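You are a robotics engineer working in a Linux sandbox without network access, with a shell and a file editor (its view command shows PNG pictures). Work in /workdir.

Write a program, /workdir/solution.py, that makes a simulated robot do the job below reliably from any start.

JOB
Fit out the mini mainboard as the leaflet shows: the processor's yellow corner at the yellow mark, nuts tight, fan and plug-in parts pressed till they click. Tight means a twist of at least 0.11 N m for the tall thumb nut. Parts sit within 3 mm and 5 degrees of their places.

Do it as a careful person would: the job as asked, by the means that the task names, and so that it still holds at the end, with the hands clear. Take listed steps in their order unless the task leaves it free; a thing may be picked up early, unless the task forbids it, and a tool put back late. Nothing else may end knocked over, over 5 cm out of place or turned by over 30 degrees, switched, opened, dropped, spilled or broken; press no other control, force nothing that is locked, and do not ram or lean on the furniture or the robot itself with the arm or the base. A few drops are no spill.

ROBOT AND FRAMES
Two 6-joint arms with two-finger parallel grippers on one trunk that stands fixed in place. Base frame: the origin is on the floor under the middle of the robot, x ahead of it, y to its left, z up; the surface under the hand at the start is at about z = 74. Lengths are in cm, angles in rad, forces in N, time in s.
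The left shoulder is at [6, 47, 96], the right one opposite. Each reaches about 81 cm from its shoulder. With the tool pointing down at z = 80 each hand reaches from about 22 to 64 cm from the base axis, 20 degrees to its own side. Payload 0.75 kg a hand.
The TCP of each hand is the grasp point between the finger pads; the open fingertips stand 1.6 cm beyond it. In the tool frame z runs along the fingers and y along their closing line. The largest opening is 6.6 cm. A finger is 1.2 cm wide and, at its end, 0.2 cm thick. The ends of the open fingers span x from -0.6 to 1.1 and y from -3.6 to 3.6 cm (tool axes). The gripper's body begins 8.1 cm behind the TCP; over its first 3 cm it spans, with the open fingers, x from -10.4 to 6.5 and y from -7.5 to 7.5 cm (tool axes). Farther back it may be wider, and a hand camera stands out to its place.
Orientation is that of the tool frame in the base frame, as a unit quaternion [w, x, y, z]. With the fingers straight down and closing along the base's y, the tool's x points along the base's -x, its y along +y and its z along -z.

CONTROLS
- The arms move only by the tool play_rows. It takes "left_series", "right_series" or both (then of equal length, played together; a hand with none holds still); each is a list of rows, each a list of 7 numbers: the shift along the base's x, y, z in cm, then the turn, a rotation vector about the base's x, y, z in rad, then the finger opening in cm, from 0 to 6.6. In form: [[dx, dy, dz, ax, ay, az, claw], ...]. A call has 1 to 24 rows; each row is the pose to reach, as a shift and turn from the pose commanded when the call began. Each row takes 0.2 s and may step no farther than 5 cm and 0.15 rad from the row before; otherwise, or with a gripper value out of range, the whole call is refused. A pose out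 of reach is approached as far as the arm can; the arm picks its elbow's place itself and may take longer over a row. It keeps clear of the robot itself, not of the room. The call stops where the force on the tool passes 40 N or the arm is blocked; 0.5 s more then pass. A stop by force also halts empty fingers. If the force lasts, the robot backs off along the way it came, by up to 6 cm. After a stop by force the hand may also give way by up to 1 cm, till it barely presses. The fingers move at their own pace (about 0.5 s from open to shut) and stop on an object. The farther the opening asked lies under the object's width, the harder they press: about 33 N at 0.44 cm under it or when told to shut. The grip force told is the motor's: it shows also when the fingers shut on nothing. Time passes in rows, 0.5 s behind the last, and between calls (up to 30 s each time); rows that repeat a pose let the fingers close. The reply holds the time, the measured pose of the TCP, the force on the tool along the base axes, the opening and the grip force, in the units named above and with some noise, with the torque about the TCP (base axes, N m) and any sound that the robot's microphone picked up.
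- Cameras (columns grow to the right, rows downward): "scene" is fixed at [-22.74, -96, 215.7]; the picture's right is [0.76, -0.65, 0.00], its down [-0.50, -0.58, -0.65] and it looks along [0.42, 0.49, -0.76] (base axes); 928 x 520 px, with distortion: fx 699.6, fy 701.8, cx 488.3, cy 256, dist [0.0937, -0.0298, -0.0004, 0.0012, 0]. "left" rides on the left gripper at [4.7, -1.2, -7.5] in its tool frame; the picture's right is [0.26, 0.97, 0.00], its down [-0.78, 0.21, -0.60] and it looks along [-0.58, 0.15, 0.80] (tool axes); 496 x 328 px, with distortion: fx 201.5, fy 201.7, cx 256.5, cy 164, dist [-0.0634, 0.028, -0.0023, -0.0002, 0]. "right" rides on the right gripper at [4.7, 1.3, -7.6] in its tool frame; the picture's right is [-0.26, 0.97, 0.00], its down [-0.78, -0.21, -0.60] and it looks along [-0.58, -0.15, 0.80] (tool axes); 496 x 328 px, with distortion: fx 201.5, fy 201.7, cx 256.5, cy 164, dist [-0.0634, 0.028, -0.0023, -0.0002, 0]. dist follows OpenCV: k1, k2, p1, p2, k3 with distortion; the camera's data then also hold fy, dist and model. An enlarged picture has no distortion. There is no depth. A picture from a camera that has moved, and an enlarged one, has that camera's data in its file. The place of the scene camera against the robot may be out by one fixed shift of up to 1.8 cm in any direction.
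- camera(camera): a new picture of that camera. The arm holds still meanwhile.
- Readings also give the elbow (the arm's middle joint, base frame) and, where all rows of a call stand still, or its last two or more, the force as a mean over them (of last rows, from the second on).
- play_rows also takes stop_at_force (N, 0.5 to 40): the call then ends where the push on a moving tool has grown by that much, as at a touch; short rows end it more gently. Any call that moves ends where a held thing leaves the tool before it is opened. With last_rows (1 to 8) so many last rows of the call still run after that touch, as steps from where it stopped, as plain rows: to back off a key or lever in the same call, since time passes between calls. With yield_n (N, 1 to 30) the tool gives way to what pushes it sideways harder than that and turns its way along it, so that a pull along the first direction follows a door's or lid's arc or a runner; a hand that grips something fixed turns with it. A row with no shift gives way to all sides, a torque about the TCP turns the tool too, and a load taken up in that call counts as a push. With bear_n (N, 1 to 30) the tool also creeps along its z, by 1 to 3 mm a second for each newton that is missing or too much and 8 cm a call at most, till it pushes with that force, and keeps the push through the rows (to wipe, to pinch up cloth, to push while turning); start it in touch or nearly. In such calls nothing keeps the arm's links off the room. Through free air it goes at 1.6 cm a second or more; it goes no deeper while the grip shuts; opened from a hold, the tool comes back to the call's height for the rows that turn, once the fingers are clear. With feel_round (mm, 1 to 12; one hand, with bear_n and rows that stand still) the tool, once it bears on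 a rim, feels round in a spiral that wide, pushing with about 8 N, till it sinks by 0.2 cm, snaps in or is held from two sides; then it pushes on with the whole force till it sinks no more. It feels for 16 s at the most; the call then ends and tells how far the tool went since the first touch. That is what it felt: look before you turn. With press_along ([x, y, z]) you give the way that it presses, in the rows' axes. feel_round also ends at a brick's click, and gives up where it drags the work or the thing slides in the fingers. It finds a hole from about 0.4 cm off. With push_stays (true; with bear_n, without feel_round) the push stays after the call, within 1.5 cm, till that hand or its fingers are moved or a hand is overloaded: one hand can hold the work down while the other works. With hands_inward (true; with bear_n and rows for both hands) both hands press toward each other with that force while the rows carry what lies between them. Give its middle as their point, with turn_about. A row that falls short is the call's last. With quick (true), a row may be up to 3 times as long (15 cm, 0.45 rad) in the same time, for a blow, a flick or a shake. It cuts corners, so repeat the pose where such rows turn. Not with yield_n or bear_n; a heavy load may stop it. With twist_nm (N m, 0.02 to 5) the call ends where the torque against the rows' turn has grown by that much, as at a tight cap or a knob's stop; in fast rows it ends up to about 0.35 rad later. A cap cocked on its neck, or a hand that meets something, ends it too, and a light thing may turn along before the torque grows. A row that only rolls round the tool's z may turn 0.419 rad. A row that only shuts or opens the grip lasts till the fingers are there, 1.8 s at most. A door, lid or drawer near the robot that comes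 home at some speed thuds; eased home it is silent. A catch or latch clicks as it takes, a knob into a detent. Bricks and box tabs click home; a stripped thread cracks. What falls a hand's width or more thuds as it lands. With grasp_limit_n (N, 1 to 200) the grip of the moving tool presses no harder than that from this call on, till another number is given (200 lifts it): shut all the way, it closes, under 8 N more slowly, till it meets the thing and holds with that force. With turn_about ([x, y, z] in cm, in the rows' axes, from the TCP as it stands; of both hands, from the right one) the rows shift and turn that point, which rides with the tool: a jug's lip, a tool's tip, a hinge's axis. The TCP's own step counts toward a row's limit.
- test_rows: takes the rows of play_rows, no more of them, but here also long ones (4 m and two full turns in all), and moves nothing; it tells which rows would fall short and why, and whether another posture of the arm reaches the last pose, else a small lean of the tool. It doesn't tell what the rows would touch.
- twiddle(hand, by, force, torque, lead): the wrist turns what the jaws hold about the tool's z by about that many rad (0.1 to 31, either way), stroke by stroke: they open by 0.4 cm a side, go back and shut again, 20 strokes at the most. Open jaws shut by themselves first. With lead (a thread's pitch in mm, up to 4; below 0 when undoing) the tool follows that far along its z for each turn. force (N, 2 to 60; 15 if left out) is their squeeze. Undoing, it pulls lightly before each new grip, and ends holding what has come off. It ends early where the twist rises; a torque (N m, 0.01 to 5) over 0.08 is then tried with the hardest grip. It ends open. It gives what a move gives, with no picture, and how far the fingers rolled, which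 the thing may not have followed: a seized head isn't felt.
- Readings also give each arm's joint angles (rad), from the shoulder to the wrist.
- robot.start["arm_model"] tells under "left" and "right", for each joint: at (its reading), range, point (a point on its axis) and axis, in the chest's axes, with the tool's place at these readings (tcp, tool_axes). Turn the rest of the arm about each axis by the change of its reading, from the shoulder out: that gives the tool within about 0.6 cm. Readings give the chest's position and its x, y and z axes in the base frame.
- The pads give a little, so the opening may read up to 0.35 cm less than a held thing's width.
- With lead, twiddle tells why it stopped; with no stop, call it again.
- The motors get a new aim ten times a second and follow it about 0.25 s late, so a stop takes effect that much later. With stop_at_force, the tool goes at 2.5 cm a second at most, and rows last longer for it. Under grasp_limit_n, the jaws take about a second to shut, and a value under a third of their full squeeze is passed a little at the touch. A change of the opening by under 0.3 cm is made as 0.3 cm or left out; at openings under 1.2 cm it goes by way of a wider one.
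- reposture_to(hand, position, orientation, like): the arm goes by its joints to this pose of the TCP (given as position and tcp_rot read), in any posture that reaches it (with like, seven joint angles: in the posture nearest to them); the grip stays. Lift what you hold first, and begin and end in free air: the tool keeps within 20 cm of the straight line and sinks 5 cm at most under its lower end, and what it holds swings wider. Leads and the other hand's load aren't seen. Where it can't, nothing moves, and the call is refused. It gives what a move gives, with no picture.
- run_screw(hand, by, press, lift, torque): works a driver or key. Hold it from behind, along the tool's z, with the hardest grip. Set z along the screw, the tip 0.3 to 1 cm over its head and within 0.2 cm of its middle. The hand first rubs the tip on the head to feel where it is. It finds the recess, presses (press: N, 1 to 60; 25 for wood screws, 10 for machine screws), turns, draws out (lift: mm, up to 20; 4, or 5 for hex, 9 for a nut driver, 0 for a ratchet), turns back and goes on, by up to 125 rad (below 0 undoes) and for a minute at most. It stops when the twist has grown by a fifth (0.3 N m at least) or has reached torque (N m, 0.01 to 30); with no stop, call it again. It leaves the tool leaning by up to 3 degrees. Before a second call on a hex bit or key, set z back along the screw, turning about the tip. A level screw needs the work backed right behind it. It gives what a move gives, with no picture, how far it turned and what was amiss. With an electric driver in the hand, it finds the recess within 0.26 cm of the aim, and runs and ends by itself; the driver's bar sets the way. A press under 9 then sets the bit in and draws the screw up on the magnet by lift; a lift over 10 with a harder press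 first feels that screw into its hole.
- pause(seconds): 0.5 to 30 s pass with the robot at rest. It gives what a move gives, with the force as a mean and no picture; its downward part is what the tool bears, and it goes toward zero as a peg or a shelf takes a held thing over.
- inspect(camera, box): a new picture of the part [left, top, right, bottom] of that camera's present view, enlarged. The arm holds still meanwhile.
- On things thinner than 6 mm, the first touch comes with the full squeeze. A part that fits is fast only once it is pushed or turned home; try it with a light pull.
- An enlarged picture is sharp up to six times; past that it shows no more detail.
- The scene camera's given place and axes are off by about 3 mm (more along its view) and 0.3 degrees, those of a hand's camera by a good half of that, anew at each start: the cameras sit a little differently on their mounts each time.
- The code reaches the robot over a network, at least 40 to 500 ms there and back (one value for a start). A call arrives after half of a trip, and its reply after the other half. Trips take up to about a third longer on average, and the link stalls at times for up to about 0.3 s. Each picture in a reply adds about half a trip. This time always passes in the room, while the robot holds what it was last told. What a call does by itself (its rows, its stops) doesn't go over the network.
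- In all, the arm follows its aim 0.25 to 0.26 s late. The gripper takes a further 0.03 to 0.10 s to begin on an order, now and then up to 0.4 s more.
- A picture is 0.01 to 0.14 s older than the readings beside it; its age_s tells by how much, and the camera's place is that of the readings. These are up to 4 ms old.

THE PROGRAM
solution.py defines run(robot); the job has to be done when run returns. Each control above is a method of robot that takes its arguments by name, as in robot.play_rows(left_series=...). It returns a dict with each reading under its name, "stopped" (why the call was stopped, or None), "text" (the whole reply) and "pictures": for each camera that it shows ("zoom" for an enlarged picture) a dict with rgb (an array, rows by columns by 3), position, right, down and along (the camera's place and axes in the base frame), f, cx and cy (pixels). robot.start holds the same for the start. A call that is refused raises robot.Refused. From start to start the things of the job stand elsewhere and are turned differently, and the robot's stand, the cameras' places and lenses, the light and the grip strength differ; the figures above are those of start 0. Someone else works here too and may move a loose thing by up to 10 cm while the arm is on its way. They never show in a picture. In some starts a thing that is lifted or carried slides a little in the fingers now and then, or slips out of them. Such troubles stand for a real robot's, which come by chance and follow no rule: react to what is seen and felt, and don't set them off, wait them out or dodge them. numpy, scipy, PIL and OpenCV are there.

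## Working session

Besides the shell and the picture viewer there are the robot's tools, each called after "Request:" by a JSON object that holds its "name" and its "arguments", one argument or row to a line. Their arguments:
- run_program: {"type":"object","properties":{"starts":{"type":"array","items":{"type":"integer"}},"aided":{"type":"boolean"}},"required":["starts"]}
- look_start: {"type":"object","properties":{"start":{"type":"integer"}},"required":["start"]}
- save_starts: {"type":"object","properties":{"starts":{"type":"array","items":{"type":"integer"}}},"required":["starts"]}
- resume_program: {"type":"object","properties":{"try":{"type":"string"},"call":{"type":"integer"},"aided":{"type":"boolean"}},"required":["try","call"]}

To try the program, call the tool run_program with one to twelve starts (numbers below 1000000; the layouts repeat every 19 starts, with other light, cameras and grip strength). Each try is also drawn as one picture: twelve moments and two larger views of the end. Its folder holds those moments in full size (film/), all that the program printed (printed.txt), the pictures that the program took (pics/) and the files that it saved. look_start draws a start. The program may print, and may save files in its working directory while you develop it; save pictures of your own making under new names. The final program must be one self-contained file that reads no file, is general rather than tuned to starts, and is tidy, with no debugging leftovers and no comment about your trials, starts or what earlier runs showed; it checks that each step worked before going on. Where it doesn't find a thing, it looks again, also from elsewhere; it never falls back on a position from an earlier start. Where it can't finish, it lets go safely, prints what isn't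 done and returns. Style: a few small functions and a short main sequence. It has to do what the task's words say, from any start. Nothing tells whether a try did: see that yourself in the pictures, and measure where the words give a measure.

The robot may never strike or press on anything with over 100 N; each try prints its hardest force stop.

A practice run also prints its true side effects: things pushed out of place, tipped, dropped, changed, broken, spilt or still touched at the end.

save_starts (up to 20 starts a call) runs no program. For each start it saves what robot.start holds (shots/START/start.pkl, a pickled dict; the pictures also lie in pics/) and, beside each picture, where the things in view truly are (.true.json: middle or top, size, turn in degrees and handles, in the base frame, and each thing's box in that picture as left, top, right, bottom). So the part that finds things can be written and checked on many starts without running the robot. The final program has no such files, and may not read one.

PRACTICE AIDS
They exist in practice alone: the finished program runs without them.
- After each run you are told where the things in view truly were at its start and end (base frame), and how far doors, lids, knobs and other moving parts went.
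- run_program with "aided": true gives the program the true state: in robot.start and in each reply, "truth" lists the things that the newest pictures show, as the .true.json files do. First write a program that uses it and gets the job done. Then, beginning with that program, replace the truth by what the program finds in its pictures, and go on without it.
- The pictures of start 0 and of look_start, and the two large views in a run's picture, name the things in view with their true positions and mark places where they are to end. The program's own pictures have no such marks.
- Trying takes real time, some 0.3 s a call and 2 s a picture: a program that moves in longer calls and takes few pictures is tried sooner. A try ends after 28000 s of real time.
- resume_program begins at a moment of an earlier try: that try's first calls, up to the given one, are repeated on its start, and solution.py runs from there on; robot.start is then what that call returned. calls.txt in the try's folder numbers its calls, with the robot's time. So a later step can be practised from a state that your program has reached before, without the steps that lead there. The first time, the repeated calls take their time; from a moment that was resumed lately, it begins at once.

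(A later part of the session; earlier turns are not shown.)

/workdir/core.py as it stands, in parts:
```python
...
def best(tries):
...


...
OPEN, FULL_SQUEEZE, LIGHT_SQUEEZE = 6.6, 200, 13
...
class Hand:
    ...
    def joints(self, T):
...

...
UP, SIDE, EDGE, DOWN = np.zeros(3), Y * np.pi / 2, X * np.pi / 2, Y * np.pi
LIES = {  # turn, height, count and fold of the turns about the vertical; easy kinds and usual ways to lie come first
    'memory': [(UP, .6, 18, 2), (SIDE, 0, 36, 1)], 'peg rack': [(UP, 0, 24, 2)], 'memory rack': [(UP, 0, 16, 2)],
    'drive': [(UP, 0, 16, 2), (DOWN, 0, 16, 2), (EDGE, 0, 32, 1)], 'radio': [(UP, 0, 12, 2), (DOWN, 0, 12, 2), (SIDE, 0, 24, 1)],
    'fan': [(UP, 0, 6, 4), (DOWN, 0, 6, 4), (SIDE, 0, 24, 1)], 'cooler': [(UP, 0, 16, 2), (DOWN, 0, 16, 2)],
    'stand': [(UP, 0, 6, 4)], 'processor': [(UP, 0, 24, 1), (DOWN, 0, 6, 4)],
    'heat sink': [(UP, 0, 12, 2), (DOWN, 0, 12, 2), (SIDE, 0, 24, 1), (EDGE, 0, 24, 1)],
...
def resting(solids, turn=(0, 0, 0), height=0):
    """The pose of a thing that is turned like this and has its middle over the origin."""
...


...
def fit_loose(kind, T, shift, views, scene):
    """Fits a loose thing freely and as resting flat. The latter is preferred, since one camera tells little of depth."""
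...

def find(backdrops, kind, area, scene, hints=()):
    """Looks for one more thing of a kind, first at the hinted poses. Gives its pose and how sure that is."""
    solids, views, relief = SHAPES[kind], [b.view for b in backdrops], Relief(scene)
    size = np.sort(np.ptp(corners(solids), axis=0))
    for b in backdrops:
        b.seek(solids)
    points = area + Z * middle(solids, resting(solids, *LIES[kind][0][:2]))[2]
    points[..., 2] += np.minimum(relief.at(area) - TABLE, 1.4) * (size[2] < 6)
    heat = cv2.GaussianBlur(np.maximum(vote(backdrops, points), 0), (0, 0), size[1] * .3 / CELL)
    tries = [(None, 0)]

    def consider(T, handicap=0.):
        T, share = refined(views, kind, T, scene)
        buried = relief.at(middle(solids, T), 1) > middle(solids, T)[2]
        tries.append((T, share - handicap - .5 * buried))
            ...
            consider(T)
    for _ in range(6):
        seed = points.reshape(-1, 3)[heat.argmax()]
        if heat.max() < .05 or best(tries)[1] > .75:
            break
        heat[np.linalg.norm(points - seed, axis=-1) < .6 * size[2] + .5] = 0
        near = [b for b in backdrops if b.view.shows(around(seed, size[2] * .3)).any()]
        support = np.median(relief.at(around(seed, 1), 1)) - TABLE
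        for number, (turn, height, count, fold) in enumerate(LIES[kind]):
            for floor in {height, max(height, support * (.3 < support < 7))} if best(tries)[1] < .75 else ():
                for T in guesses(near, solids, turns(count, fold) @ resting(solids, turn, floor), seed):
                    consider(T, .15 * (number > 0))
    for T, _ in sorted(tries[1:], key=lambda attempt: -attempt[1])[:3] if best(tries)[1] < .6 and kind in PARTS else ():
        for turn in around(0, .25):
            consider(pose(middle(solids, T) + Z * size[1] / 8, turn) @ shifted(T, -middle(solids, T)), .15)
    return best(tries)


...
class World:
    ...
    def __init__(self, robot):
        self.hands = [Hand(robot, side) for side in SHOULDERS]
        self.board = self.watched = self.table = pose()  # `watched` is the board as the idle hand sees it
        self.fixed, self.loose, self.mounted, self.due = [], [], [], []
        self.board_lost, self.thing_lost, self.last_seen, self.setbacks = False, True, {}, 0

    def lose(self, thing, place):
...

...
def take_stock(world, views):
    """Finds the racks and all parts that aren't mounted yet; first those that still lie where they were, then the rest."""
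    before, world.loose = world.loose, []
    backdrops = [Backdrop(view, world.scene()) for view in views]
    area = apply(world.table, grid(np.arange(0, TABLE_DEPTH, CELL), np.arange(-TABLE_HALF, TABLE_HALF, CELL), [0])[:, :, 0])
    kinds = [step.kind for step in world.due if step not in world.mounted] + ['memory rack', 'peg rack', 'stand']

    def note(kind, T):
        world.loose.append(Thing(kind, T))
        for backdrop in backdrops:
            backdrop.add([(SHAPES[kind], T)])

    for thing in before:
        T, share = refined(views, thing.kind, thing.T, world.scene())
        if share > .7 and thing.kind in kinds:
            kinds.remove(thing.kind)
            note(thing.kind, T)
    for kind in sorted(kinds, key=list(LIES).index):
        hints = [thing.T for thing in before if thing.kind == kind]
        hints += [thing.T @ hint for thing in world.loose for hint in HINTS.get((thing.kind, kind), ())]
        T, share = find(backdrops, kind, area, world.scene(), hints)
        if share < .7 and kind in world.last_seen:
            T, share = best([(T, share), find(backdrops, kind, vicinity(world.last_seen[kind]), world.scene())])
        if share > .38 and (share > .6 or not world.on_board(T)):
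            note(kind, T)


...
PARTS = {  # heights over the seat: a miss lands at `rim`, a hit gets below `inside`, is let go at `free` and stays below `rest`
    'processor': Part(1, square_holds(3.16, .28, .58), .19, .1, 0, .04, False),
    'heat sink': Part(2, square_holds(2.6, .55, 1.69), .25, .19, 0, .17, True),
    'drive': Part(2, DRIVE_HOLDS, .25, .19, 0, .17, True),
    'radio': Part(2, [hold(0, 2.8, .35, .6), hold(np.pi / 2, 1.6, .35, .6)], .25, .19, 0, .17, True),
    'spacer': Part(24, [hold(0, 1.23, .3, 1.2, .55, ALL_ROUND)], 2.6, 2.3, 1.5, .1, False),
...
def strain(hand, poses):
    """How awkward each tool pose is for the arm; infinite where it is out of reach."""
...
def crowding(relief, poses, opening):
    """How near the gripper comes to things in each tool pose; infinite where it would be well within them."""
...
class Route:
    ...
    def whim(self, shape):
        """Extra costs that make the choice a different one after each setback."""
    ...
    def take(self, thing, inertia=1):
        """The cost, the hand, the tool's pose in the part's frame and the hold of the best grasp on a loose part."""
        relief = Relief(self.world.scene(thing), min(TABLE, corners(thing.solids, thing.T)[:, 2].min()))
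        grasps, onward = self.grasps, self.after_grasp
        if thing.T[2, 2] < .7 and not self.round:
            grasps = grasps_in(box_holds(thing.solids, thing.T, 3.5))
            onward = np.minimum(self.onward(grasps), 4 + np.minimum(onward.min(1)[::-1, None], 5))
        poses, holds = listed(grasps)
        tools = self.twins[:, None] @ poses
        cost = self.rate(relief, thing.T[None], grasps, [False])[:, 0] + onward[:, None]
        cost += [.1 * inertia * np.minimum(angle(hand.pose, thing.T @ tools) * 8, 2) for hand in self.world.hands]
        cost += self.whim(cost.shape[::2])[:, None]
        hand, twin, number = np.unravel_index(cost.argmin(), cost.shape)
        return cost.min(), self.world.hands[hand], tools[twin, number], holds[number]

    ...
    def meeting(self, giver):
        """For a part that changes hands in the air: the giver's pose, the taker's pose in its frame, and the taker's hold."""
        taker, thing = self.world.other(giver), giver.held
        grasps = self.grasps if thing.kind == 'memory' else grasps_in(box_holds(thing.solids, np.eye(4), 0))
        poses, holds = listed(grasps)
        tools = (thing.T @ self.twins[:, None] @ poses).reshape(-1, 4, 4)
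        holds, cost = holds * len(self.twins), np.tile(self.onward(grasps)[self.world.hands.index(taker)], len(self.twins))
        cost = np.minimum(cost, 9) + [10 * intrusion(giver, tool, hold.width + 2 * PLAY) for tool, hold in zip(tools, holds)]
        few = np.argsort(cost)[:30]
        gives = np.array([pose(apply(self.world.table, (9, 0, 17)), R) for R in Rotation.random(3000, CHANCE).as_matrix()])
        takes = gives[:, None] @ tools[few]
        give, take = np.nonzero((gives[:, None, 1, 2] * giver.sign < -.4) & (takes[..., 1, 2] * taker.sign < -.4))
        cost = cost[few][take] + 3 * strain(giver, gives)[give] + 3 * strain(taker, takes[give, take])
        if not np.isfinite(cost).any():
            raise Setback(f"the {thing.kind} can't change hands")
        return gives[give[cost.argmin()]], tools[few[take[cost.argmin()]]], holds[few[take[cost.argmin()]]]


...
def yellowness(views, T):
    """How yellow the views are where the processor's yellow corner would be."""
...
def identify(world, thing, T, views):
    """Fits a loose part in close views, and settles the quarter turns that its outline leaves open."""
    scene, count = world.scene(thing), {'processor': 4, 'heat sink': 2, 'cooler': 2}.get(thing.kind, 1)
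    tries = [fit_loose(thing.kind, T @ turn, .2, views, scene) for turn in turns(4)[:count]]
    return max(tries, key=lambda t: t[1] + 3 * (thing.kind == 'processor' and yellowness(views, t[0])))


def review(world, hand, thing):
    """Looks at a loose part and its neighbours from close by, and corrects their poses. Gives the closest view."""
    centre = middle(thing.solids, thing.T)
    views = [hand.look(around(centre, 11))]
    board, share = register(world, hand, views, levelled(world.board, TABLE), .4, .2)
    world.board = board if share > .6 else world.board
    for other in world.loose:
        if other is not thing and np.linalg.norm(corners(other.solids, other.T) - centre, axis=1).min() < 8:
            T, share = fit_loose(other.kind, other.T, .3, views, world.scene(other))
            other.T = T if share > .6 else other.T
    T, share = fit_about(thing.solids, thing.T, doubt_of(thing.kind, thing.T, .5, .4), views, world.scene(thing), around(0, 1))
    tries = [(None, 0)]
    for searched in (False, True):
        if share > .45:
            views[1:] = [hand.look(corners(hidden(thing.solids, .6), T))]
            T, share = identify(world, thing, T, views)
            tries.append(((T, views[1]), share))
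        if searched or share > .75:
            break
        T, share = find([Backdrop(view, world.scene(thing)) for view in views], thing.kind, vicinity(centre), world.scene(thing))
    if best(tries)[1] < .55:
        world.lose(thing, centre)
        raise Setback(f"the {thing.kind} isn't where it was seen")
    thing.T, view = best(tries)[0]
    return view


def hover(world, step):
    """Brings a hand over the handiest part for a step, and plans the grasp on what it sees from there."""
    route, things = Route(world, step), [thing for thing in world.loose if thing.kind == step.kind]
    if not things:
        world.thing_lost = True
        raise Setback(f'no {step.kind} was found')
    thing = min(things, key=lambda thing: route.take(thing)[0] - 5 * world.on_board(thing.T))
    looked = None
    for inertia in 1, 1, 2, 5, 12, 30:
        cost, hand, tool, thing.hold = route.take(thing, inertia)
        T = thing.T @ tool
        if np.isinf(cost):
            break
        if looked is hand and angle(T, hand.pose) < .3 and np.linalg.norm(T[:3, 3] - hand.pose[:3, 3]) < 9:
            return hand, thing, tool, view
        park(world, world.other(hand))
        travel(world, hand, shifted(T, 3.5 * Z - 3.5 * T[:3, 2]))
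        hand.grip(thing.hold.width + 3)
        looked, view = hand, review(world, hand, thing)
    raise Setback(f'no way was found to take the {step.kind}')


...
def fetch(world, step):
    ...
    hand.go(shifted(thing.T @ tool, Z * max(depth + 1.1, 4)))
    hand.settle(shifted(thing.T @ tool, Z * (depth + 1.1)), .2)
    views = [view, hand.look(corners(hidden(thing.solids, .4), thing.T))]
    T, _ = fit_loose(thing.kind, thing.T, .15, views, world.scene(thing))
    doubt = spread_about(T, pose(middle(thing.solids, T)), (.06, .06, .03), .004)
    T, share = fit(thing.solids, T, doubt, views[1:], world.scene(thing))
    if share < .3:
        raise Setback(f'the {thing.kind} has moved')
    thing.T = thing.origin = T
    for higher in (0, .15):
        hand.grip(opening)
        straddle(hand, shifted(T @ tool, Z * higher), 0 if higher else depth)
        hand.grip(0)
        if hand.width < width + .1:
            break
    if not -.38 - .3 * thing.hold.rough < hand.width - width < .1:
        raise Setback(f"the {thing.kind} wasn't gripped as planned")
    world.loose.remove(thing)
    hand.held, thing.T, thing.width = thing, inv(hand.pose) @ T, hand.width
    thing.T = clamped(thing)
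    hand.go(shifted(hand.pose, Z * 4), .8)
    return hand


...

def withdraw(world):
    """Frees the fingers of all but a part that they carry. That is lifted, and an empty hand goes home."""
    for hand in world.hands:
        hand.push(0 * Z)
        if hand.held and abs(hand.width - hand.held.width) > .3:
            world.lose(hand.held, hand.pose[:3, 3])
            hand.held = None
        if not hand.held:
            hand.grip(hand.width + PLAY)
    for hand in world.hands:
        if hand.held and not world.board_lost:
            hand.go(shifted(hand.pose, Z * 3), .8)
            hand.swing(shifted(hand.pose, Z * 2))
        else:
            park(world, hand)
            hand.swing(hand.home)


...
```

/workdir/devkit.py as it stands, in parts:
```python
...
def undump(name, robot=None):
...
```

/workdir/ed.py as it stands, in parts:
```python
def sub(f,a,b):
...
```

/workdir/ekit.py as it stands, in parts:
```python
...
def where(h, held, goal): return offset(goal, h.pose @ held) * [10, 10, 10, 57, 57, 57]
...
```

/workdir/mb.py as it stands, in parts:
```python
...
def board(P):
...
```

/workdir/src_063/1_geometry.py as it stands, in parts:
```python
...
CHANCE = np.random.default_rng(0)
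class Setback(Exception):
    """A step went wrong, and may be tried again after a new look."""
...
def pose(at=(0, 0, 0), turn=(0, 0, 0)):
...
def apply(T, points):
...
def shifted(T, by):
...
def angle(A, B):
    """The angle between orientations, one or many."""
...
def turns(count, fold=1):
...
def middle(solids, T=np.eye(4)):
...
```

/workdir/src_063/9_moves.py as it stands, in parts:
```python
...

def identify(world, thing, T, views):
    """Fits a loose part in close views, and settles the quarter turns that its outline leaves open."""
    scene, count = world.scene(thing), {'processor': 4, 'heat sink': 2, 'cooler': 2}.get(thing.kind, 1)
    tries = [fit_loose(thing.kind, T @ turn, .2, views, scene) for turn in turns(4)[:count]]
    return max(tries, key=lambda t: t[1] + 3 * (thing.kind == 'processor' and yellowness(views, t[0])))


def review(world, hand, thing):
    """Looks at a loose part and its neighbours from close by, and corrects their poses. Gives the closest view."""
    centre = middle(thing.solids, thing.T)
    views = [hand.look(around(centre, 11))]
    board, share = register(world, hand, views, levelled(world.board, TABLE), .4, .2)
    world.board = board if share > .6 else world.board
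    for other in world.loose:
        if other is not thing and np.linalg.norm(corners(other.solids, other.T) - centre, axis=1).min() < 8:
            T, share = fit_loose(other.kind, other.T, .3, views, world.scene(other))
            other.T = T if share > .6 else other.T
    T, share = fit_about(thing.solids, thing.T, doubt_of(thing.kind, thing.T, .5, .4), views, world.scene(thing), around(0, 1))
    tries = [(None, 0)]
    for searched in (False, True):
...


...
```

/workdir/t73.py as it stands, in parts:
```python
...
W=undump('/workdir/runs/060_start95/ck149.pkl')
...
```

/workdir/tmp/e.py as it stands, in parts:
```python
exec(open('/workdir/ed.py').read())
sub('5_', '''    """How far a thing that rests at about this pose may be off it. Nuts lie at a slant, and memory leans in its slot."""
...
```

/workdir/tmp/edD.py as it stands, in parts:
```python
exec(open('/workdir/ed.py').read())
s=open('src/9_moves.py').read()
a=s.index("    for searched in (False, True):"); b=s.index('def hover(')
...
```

```bash
cd /workdir; python3 - <<'E'
exec(open('/workdir/ed.py').read())
sub('9_', '''    """Fits a loose part in close views, and settles the quarter turns that its outline leaves open."""
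    scene, count = world.scene(thing), {'processor': 4, 'heat sink': 2, 'cooler': 2}.get(thing.kind, 1)
    tries = [fit_loose(thing.kind, T @ turn, .2, views, scene) for turn in turns(4)[:count]]
    return max(tries, key=lambda t: t[1] + 3 * (thing.kind == 'processor' and yellowness(views, t[0])))
''', '''    """Fits a loose part in close views, and settles the turns that its outline leaves open.

    An underside has no marks and so fits any part, which is why it counts less."""
    count, centre = {'processor': 4, 'heat sink': 2, 'cooler': 2}.get(thing.kind, 1), middle(thing.solids)
    starts = [T, T @ pose(centre, DOWN) @ pose(-centre)] if T[2, 2] < -.7 else [T]
    tries = [fit_loose(thing.kind, start @ turn, .2, views, world.scene(thing)) for start in starts for turn in turns(4)[:count]]

    def merit(T, share):
        if T[2, 2] < -.7:
            return share * (1 if thing.kind == 'nut' else .57)
        return share * (1 + (thing.kind == 'processor' and 3 * max(yellowness(views, T), 0)))

    return max(tries, key=lambda attempt: merit(*attempt))
''')
sub('9_', "    if best(tries)[1] < .55:", "    if best(tries)[1] < .5:")
sub('9_', '''        world.thing_lost = True
        raise Setback(f'no {step.kind} was found')''', '''        world.lose(step, world.last_seen.get(step.kind, world.board[:3, 3]))
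        raise Setback(f'no {step.kind} was found')''')
sub('9_', '''    thing.T = thing.origin = T
''', '''    thing.T = thing.origin = T
    world.failed_grasps.append(T @ tool)
''')
sub('9_', '''    world.loose.remove(thing)
''', '''    world.failed_grasps.clear()
    world.loose.remove(thing)
''')
sub('7_', "self.fixed, self.loose, self.mounted, self.due = [], [], [], []", "self.fixed, self.loose, self.mounted, self.due, self.failed_grasps = [], [], [], [], []")
sub('8_', '''        cost += self.whim(cost.shape[::2])[:, None]
''', '''        cost += self.whim(cost.shape[::2])[:, None] + sum(.5 * (angle(T, thing.T @ tools) < .45) for T in self.world.failed_grasps)
''')
sub('9c', '''                withdraw(world)
''', '''                withdraw(world)
            world.thing_lost |= world.setbacks % 3 == 2
''')
sub('5_', "    'fan': [(UP, 0, 6, 4), (DOWN, 0, 6, 4), (SIDE, 0, 24, 1)]", "    'fan': [(UP, 0, 6, 4), (SIDE, 0, 24, 1)]")
sub('5_', '''def find(backdrops, kind, area, scene, hints=()):
    """Looks for one more thing of a kind, first at the hinted poses. Gives its pose and how sure that is."""
''', '''def find(backdrops, kind, area, scene, hints=(), fallen=True):
    """Looks for one more thing of a kind, first at the hinted poses. Gives its pose and how sure that is."""
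    lies = LIES[kind] if fallen or kind == 'nut' else LIES[kind][:1]
''')
sub('5_', "resting(solids, *LIES[kind][0][:2]))[2]", "resting(solids, *lies[0][:2]))[2]")
sub('5_', "in enumerate(LIES[kind]):", "in enumerate(lies):")
sub('5_', "if best(tries)[1] < .6 and kind in PARTS else ():", "if best(tries)[1] < .6 and len(lies) > 1 else ():")
sub('7_', "find(backdrops, kind, area, world.scene(), hints)", "find(backdrops, kind, area, world.scene(), hints, kind in world.last_seen)")
sub('8_', '''        gives = np.array([pose(apply(self.world.table, (9, 0, 17)), R) for R in Rotation.random(3000, CHANCE).as_matrix()])
        takes = gives[:, None] @ tools[few]
        give, take = np.nonzero((gives[:, None, 1, 2] * giver.sign < -.4) & (takes[..., 1, 2] * taker.sign < -.4))
        cost = cost[few][take] + 3 * strain(giver, gives)[give] + 3 * strain(taker, takes[give, take])
        if not np.isfinite(cost).any():
            raise Setback(f"the {thing.kind} can't change hands")
        return gives[give[cost.argmin()]], tools[few[take[cost.argmin()]]], holds[few[take[cost.argmin()]]]
''', '''        gives = np.array([pose(apply(self.world.table, (9, 0, 20)), R) for R in Rotation.random(3000, CHANCE).as_matrix()])
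        cost = cost[few] + self.in_the_air(giver, gives)[:, None]
        possible = np.isfinite(cost)
        cost[possible] += self.in_the_air(taker, (gives[:, None] @ tools[few])[possible])
        if np.isinf(cost.min()):
            raise Setback(f"the {thing.kind} can't change hands")
        give, take = np.unravel_index(cost.argmin(), cost.shape)
        return gives[give], tools[few[take]], holds[few[take]]

    def in_the_air(self, hand, poses):
        """The cost of each pose for meeting the other hand. The wrist has to stay high, also where the hand draws back."""
        cost = np.where((poses[:, 1, 2] * hand.sign < -.4) & (poses[:, 2, 2] < .3), 3 * strain(hand, poses), np.inf)
        some = np.isfinite(cost)
        cost[some] += 5 * crowding(self.relief, shifted(poses[some] @ pose(-Z * 7), -Z * 3), OPEN)
        return cost
''')
E
python3 build.py devrun.py; cat t73.py; sed -n 1,58p src/1_geometry.py
```

```text
exec(open('/workdir/rv.py').read().split("if __name__")[0])
import time
W=undump('/workdir/runs/060_start95/ck149.pkl')
for kind,lie in ('memory',SIDE),('drive',DOWN),('drive',EDGE),('processor',DOWN),('heat sink',DOWN),('heat sink',SIDE),('radio',DOWN),('radio',SIDE),('fan',DOWN),('cooler',DOWN):
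    step=next(s for s in steps(W.board) if s.kind==kind)
    th=Thing(kind,pose((33,20,TABLE),Z*.7)@resting(SHAPES[kind],lie)); W.loose=[t for t in W.loose if np.linalg.norm(t.T[:2,3]-(33,20))>10]+[th]
    t0=time.time(); route=Route(W,step); cost,hand,tool,th.hold=route.take(th)
    print(kind,lie.round(1),round(cost,2),hand.side,'tilt',tilt(th.T@tool).round(2),'w',round(th.hold.width,2),'tip',apply(th.T@tool@FINGERS,Z*TIP).round(2),end=' ')
    W.loose.remove(th); th.T=inv(tool); hand.held=th; hand.width=th.hold.width
    route=Route(W,step); at,place=route.put(hand,False)
    if place is None:
        T,tl,h=route.meeting(hand); o=W.other(hand)
        print('\n   give',T[:3,2].round(2),hand.joints(T).round(2),strain(hand,T[None]).round(2),'take',(T@tl)[:3,2].round(2),o.joints(T@tl).round(2),strain(o,(T@tl)[None]).round(2),'w',round(h.width,2),'intr',round(intrusion(hand,tl,h.width+1.8),2),end=' ')
    else: print('stop',at,place[:3,3].round(1),end=' ')
    hand.held=None; print(round(time.time()-t0,1))
"""Fits out the mini mainboard: finds the parts with the hand cameras, seats them in the leaflet's order and checks each."""
from collections import namedtuple

import cv2
import numpy as np
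from scipy.optimize import least_squares
from scipy.spatial import ConvexHull
from scipy.spatial.transform import Rotation

X, Y, Z = np.eye(3)
CHANCE = np.random.default_rng(0)


class Setback(Exception):
    """A step went wrong, and may be tried again after a new look."""


def unit(v):
    return v / (np.linalg.norm(v, axis=-1, keepdims=True) + 1e-12)


def pose(at=(0, 0, 0), turn=(0, 0, 0)):
    T = np.eye(4)
    T[:3, 3] = at
    T[:3, :3] = turn if np.ndim(turn) == 2 else Rotation.from_rotvec(turn).as_matrix()
    return T


def inv(T):
    return pose(-T[:3, 3] @ T[:3, :3], T[:3, :3].T)


def apply(T, points):
    return points @ T[:3, :3].T + T[:3, 3]


def offset(A, B):
    """Shift and turn that lead from pose A to pose B, in A's axes."""
    D = inv(A) @ B
    return np.r_[D[:3, 3], Rotation.from_matrix(D[:3, :3]).as_rotvec()]


def nudged(T, d):
    return T @ pose(d[:3], d[3:6])


def shifted(T, by):
    return pose(by) @ T


def angle(A, B):
    """The angle between orientations, one or many."""
    return np.arccos(np.clip(((A[..., :3, :3] * B[..., :3, :3]).sum((-1, -2)) - 1) / 2, -1, 1))


def levelled(T, height):
    return pose([*T[:2, 3], height], Z * np.arctan2(T[1, 0], T[0, 0]))
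```

```bash
cd /workdir; python3 - <<'E'
exec(open('/workdir/ed.py').read())
s=open('src/9_moves.py').read()
a=s.index('def identify'); b=s.index('def review')
s=s[:a]+'''def quartered(kind, T, views, scene):
    """Fits a loose part in close views, and settles the quarter turns that its outline leaves open."""
    count = {'processor': 4, 'heat sink': 2, 'cooler': 2}.get(kind, 1)
    tries = [fit_loose(kind, T @ turn, .2, views, scene) for turn in turns(4)[:count]]
    return max(tries, key=lambda t: t[1] + 3 * (kind == 'processor' and yellowness(views, t[0])))


def identify(world, thing, T, views):
    """Fits a loose part. A blank underside fits an upright part too, so it has to fit much better to be believed."""
    found, centre = quartered(thing.kind, T, views, world.scene(thing)), middle(thing.solids)
    if T[2, 2] > -.7 or thing.kind == 'nut':
        return found
    righted = quartered(thing.kind, T @ pose(centre, DOWN) @ pose(-centre), views, world.scene(thing))
    return righted if righted[1] > .57 * found[1] else found


'''+s[b:]
open('src/9_moves.py','w').write(s)
s=open('t73.py').read().replace("W=undump('/workdir/runs/060_start95/ck149.pkl')","W=undump('/workdir/runs/060_start95/ck149.pkl'); W.failed_grasps=[]").replace("('fan',DOWN),","").replace("hand.joints(T).round(2),","").replace("o.joints(T@tl).round(2),",""); open('t73.py','w').write(s)
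E
python3 build.py devrun.py; python3 t73.py
```

```text
memory [0.  1.6 0. ] 4.28 left tilt 0.06 w 3.3 tip [35.25 17.32 74.1 ] 
   give [ 0.36 -0.52 -0.77] [0.03] take [-0.3   0.72 -0.62] [0.04] w 0.68 intr 0 0.7
drive [0.  3.1 0. ] 4.38 left tilt 0.1 w 2.2 tip [34.92 21.62 74.18] 
   give [-0.21 -0.97 -0.14] [0.16] take [-0.14  0.98  0.12] [0.21] w 2.2 intr 0 2.1
drive [1.6 0.  0. ] 4.38 left tilt 0.1 w 1.2 tip [34.9  21.6  74.88] 
   give [ 0.31 -0.58 -0.76] [0.03] take [-0.3   0.72 -0.63] [0.05] w 2.2 intr 0 2.0
processor [0.  3.1 0. ] 4.61 left tilt 0.06 w 3.76 tip [33.  20.  74.1] 
   give [-0.19 -0.98  0.09] [0.2] take [-0.16  0.94 -0.31] [0.13] w 3.76 intr 0 2.3
heat sink [0.  3.1 0. ] 4.23 left tilt 0.06 w 2.6 tip [33.   20.   74.29] 
   give [-0.09 -0.98  0.19] [0.24] take [-0.14  0.94 -0.31] [0.13] w 2.6 intr 0 2.2
heat sink [0.  1.6 0. ] 2.63 left tilt 0.9 w 2.6 tip [32.68 19.73 75.61] stop False [ 33.3 -13.8  74. ] 1.1
radio [0.  3.1 0. ] 5.05 left tilt 0.06 w 1.6 tip [33.  20.  74.1] 
   give [-0.16 -0.98  0.12] [0.21] take [ 0.01  0.88 -0.47] [0.14] w 2.8 intr 0 2.2
radio [0.  1.6 0. ] 3.07 left tilt 0.86 w 2.8 tip [32.73 19.77 74.56] stop False [33.1 22.2 74. ] 1.1
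cooler [0.  3.1 0. ] 4.59 left tilt 0.06 w 5.4 tip [33.   20.   75.62] 
   give [ 0.15 -0.87 -0.47] [0.13] take [-0.26  0.93  0.25] [0.22] w 5.16 intr 0 1.9
```

```bash
cd /workdir; export RUN=063; python3 mb2.py | cut -c1-330; python3 mm.py 115 116 117 118 120 121 122 123 124 127 129 131 | cut -c1-200; python3 t46.py 063 | cut -c1-200
```

```text
115 1185:[(5.0,1)] 1248:[(5.0,1),(7.3,1)]
116 1564:[(5.0,1)] 1614:[(5.0,1),(7.4,1)]
117 1435:[(5.0,1)] 1436:[(5.0,0)] 1437:[(5.0,1)] 1533:[(5.0,0)] 1544:[(5.0,0),(7.4,1)]
118 1388:[(5.1,1)] 1434:[(5.1,1),(7.4,1)] 1435:[(5.1,1),(7.4,0)]
120 1199:[(5.0,2)] 1200:[(5.0,1)] 1252:[(5.0,1),(7.3,1)]
121 1292:[(5.0,1)] 1336:[(5.0,1),(7.3,1)] 1337:[(5.0,1),(7.3,0)]
122 1665:[(5.0,1)] 1701:[(5.0,0)] 1710:[(5.0,0),(7.4,1)]
123 1484:[(5.1,1)] 1485:[(5.1,0)] 1530:[(5.1,0),(7.4,1)]
124 1203:[(5.0,0)] 1253:[(5.0,0),(7.3,1)]
127 1366:[(5.1,1)] 1367:[(5.1,0)] 1418:[(5.1,0),(7.3,0)]
129 2139:[(5.1,0)] 2188:[(5.1,0),(7.4,0)]
131 1404:[(4.9,0)] 1451:[(5.0,0),(7.3,0)]
063_start115 
    n44 5 7 5 4 |h19 7 6 16 15 |h2 F17 F24 F27 |h2 
    n44 3 6 11 5 |h18 5 9 15 14 |h0 F27 F23 F23 |h2 
    n44 5 4 9 11 |h20 6 5 17 13 |h3 F21 F27 F25 F25 |h4 
    n44 7 9 9 5 |h18 5 7 12 9 |h3 F13 F16 F18 F17 |h3
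063_start116 
    n17 7 2 2 2 9 3 6 7 3 2 3 |h19 8 8 5 4 7 7 6 10 9 7 12 |h4 F24 F16 F18 F13 |h4 
    n12 4 3 2 5 6 3 2 1 3 4 5 5 3 4 2 6 |h20 1 6 3 1 4 2 0 1 4 2 4 14 11 14 11 9 |h2 F27 F21 F22 F21 F18 |h3 
    n44 6 3 9 2 |h20 5 7 13 13 |h3 F22 F23 F2x 
    n17 F29 F27 F27 F28 |h4 
    n27 8 3 7 8 5 6 10 |h20 6 7 10 5 11 12 12 |h6 F23 F23 F27 F27 F27 |h6
063_start117 
    n27 10 4 5 10 8 5 9 |h17 4 4 4 6 12 12 |h2 F26 F27 F20 |h2 
    n44 10 4 9 7 |h20 10 8 15 11 |h3 F18 F16 F0x 
    n17 F24 F26 F26 F29 |h3
063_start118 
    n44 6 8 5 7 |h20 3 5 21 1x 
    n17 F36 F27 F27 F24 |h2 
    n19 6 10 4 2 10 2 4 10 8 2 |h17 3 6 7 6 6 13 16 15 13 |h2 F18 F13 F13 |h2 
    n44 9 9 6 8 |h20 11 9 16 17 |h3 F27 F34 F28 F34 |h3 
    n44 8 6 7 4 |h19 8 6 16 18 |h3 F25 F24 F30 F28 |h2
063_start120 
    n45 5 7 11 7 |h17 4 6 17 20 |h0 F25 F23 F20 |h0 
    n22 7 7 8 5 4 4 5 9 3 |h16 4 4 2 7 15 13 17 |h2 F25 F24 F21 |h2 
    n44 6 9 6 5 |h20 7 10 14 12 |h2 F26 F22 F20 |h2 
    n44 7 7 5 3 |h21 6 6 14 17 |h4 F33 F32 F31 F27 |h4
063_start121 
    n44 7 2 5 3 |h21 7 4 10 6 |h6 F17 F20 F14 F16 F14 |h4 
    n45 5 8 8 5 |h21 9 6 14 14 |h4 F14 F19 F18 F20 |h4 
    n44 2 6 10 8 |h23 9 7 17 18 |h5 F26 F29 F28 F30 F32 |h6 
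    n44 6 5 5 3 |h23 7 10 18 16 |h6 F22 F25 F21 F25 F27 |h5
063_start122 
    n20 0 5 7 5 6 6 7 3 7 |h22 3 5 8 4 4 4 13 13 13 |h3 F21 F23 F24 F21 |h4 
    n15 6 8 7 -100x 
    n14 1 7 7 3 2 1 2 7 1 4 4 7 2 |h15 7 5 9 6 3 13 8 8 10 6 3 |h4 F11 F13 F13 F12 F14 |h4 
    n44 5 3 6 7 |h20 8 6 12 9 |h2 F16 F13 F18 |h2 
    n44 5 6 6 5 |h19 9 7 18 2x 
    n17 F29 F30 F28 F31 |h4
063_start123 
    n21 5 6 5 9 4 4 6 6 5 |h18 3 5 5 6 5 14 12 15 |h3 F26 F24 F23 F21 |h3 
    n15 6 6 5 8 3 4 3 3 8 6 1 8 6 |h19 3 4 6 4 0 8 6 9 8 12 15 10 |h2 F16 F19 F29 F23 |h2 
    n44 5 2 6 2 |h19 9 5 14 14 |h3 F21 F22 F22 F24 |h2 
    n22 4 5 4 4 3 5 8 4 4 |h17 5 4 3 8 9 11 13 16 |h4 F19 F17 F20 F14 |h4
063_start124 
    n44 7 6 3 8 |h19 10 7 17 16 |h2 F24 F23 F25 |h2 
    n44 6 6 8 4 |h19 6 11 17 20 |h2 F24 F28 F30 |h3 
    n44 8 4 9 6 |h20 7 7 7 15 |h2 F13 F10 F14 |h3 
    n44 9 9 6 10 |h21 4 6 14 17 |h4 F19 F26 F20 F22 |h4
063_start127 
    n44 2 3 9 5 |h21 9 5 16 15 |h4 F25 F28 F24 F24 |h4 
    n44 8 6 6 3 |h21 5 6 11 2x 
    n17 F27 F25 F20 F20 F19 |h3 
    n44 4 5 4 4 |h21 7 3 16 11 |h4 F22 F24 F21 F17 |h4 
    n44 7 6 8 5 |h22 4 9 13 13 |h4 F11 F10 F18 F22 |h4
063_start129 
    n9 3 4 8 7 4 9 7 1x 
    n10 5 4 5 9 2 3 4 2 5 2 4 3x 
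    n12 4 4 5 7 1 2 3 8 5 3 3 3 1 5 19 12 |h4 F19 F19 F22 F25 F27 F23 |h4 
    n12 2 2 5 2 2 1 2 3 1 1 0 1 1 1 2 5 |h20 5 5 4 5 0 2 3 4 3 3 10 3 3 5 6 |h1 F8 F6 F10 F11 |h1 F13 F14 F14 F19 |h2 
    n19 4 8 8 5 6 7 7 6 5 10 |h19 7 0 3 8 3 16 8 11 9 |h4 F22 F20 F14 F15 |h3 
    n26 9 4 6 5 4 10 0 |h20 5 8 3 9 15 10 10 |h4 F13 F14 F17 F16 |h4
063_start131 
    n45 1 7 6 9 |h20 9 4 9 4x 
    n17 F13 F16 F13 F15 |h3 
    n24 7 4 8 4 4 7 7 6 |h17 6 7 6 7 12 18 14 |h2 F18 F19 F13 |h3 
    n44 2 9 6 3 |h20 6 9 13 13 |h2 F22 F25 F23 |h3 
    n45 8 8 8 10 |h20 7 8 12 16 |h4 F26 F25 F29 F28 |h4
```

```bash
cd /workdir; ls; wc -l src/*; diff -rq src src_063
```

```text
__pycache__
build.py
core.py
dev.py
devkit.py
devrun.py
dv.py
e1.py
e10.py
e11.py
e12.py
e13.py
e14.py
e15.py
e16.py
e17.py
e18.py
e19.py
e2.py
e20.py
e21.py
e22.py
e23.py
e3.py
e30.py
e4.py
e40.py
e41.py
e42.py
e43.py
e5.py
e6.py
e7.py
e8.py
e9.py
ecal.py
ed.py
ekit.py
kin.py
lg.sh
mb.py
mb2.py
mf.py
mk.py
mk2.py
mk3.py
ml.py
mm.py
mp.py
mt.py
mv.py
p1.py
p2.py
p3.py
p4.py
p5.py
p6.py
p7.py
p8.py
pics
ps.py
q.py
q2.py
q3.py
q4.py
runs
rv.py
sf.py
shots
sl.py
solution.py
src
src_049
src_050
src_055
src_057
src_060
src_062
src_063
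src_old
st.py
start0
sv.py
t1.py
t10.py
t11.py
t12.py
t13.py
t2.py
t3.py
t30.py
t31.py
t32.py
t33.py
t34.py
t35.py
t36.py
t37.py
t38.py
t39.py
t4.py
t40.py
t41.py
t42.py
t43.py
t44.py
t45.py
t46.py
t47.py
t48.py
t5.py
t50.py
t51.py
t52.py
t53.py
t54.py
t55.py
t56.py
t57.py
t58.py
t6.py
t60.py
t61.py
t62.py
t63.py
t64.py
t65.py
t66.py
t67.py
t7.py
t70.py
t71.py
t72.py
t73.py
t74.py
t75.py
t76.py
t77.py
t78.py
t79.py
t8.py
t80.py
t81.py
t82.py
t83.py
t84.py
t85.py
t9.py
tmp
tools_m.py
tr.py
vis.py
  135 src/1_geometry.py
  203 src/2_vision.py
   96 src/3_shapes.py
  173 src/4_hand.py
  237 src/5_find.py
  118 src/6_calibrate.py
  103 src/7_world.py
  254 src/8_plan.py
  249 src/9_moves.py
  270 src/9b_seat.py
   99 src/9c_main.py
 1937 total
Files src/5_find.py and src_063/5_find.py differ
Files src/7_world.py and src_063/7_world.py differ
Files src/8_plan.py and src_063/8_plan.py differ
Files src/9_moves.py and src_063/9_moves.py differ
Files src/9c_main.py and src_063/9c_main.py differ
```

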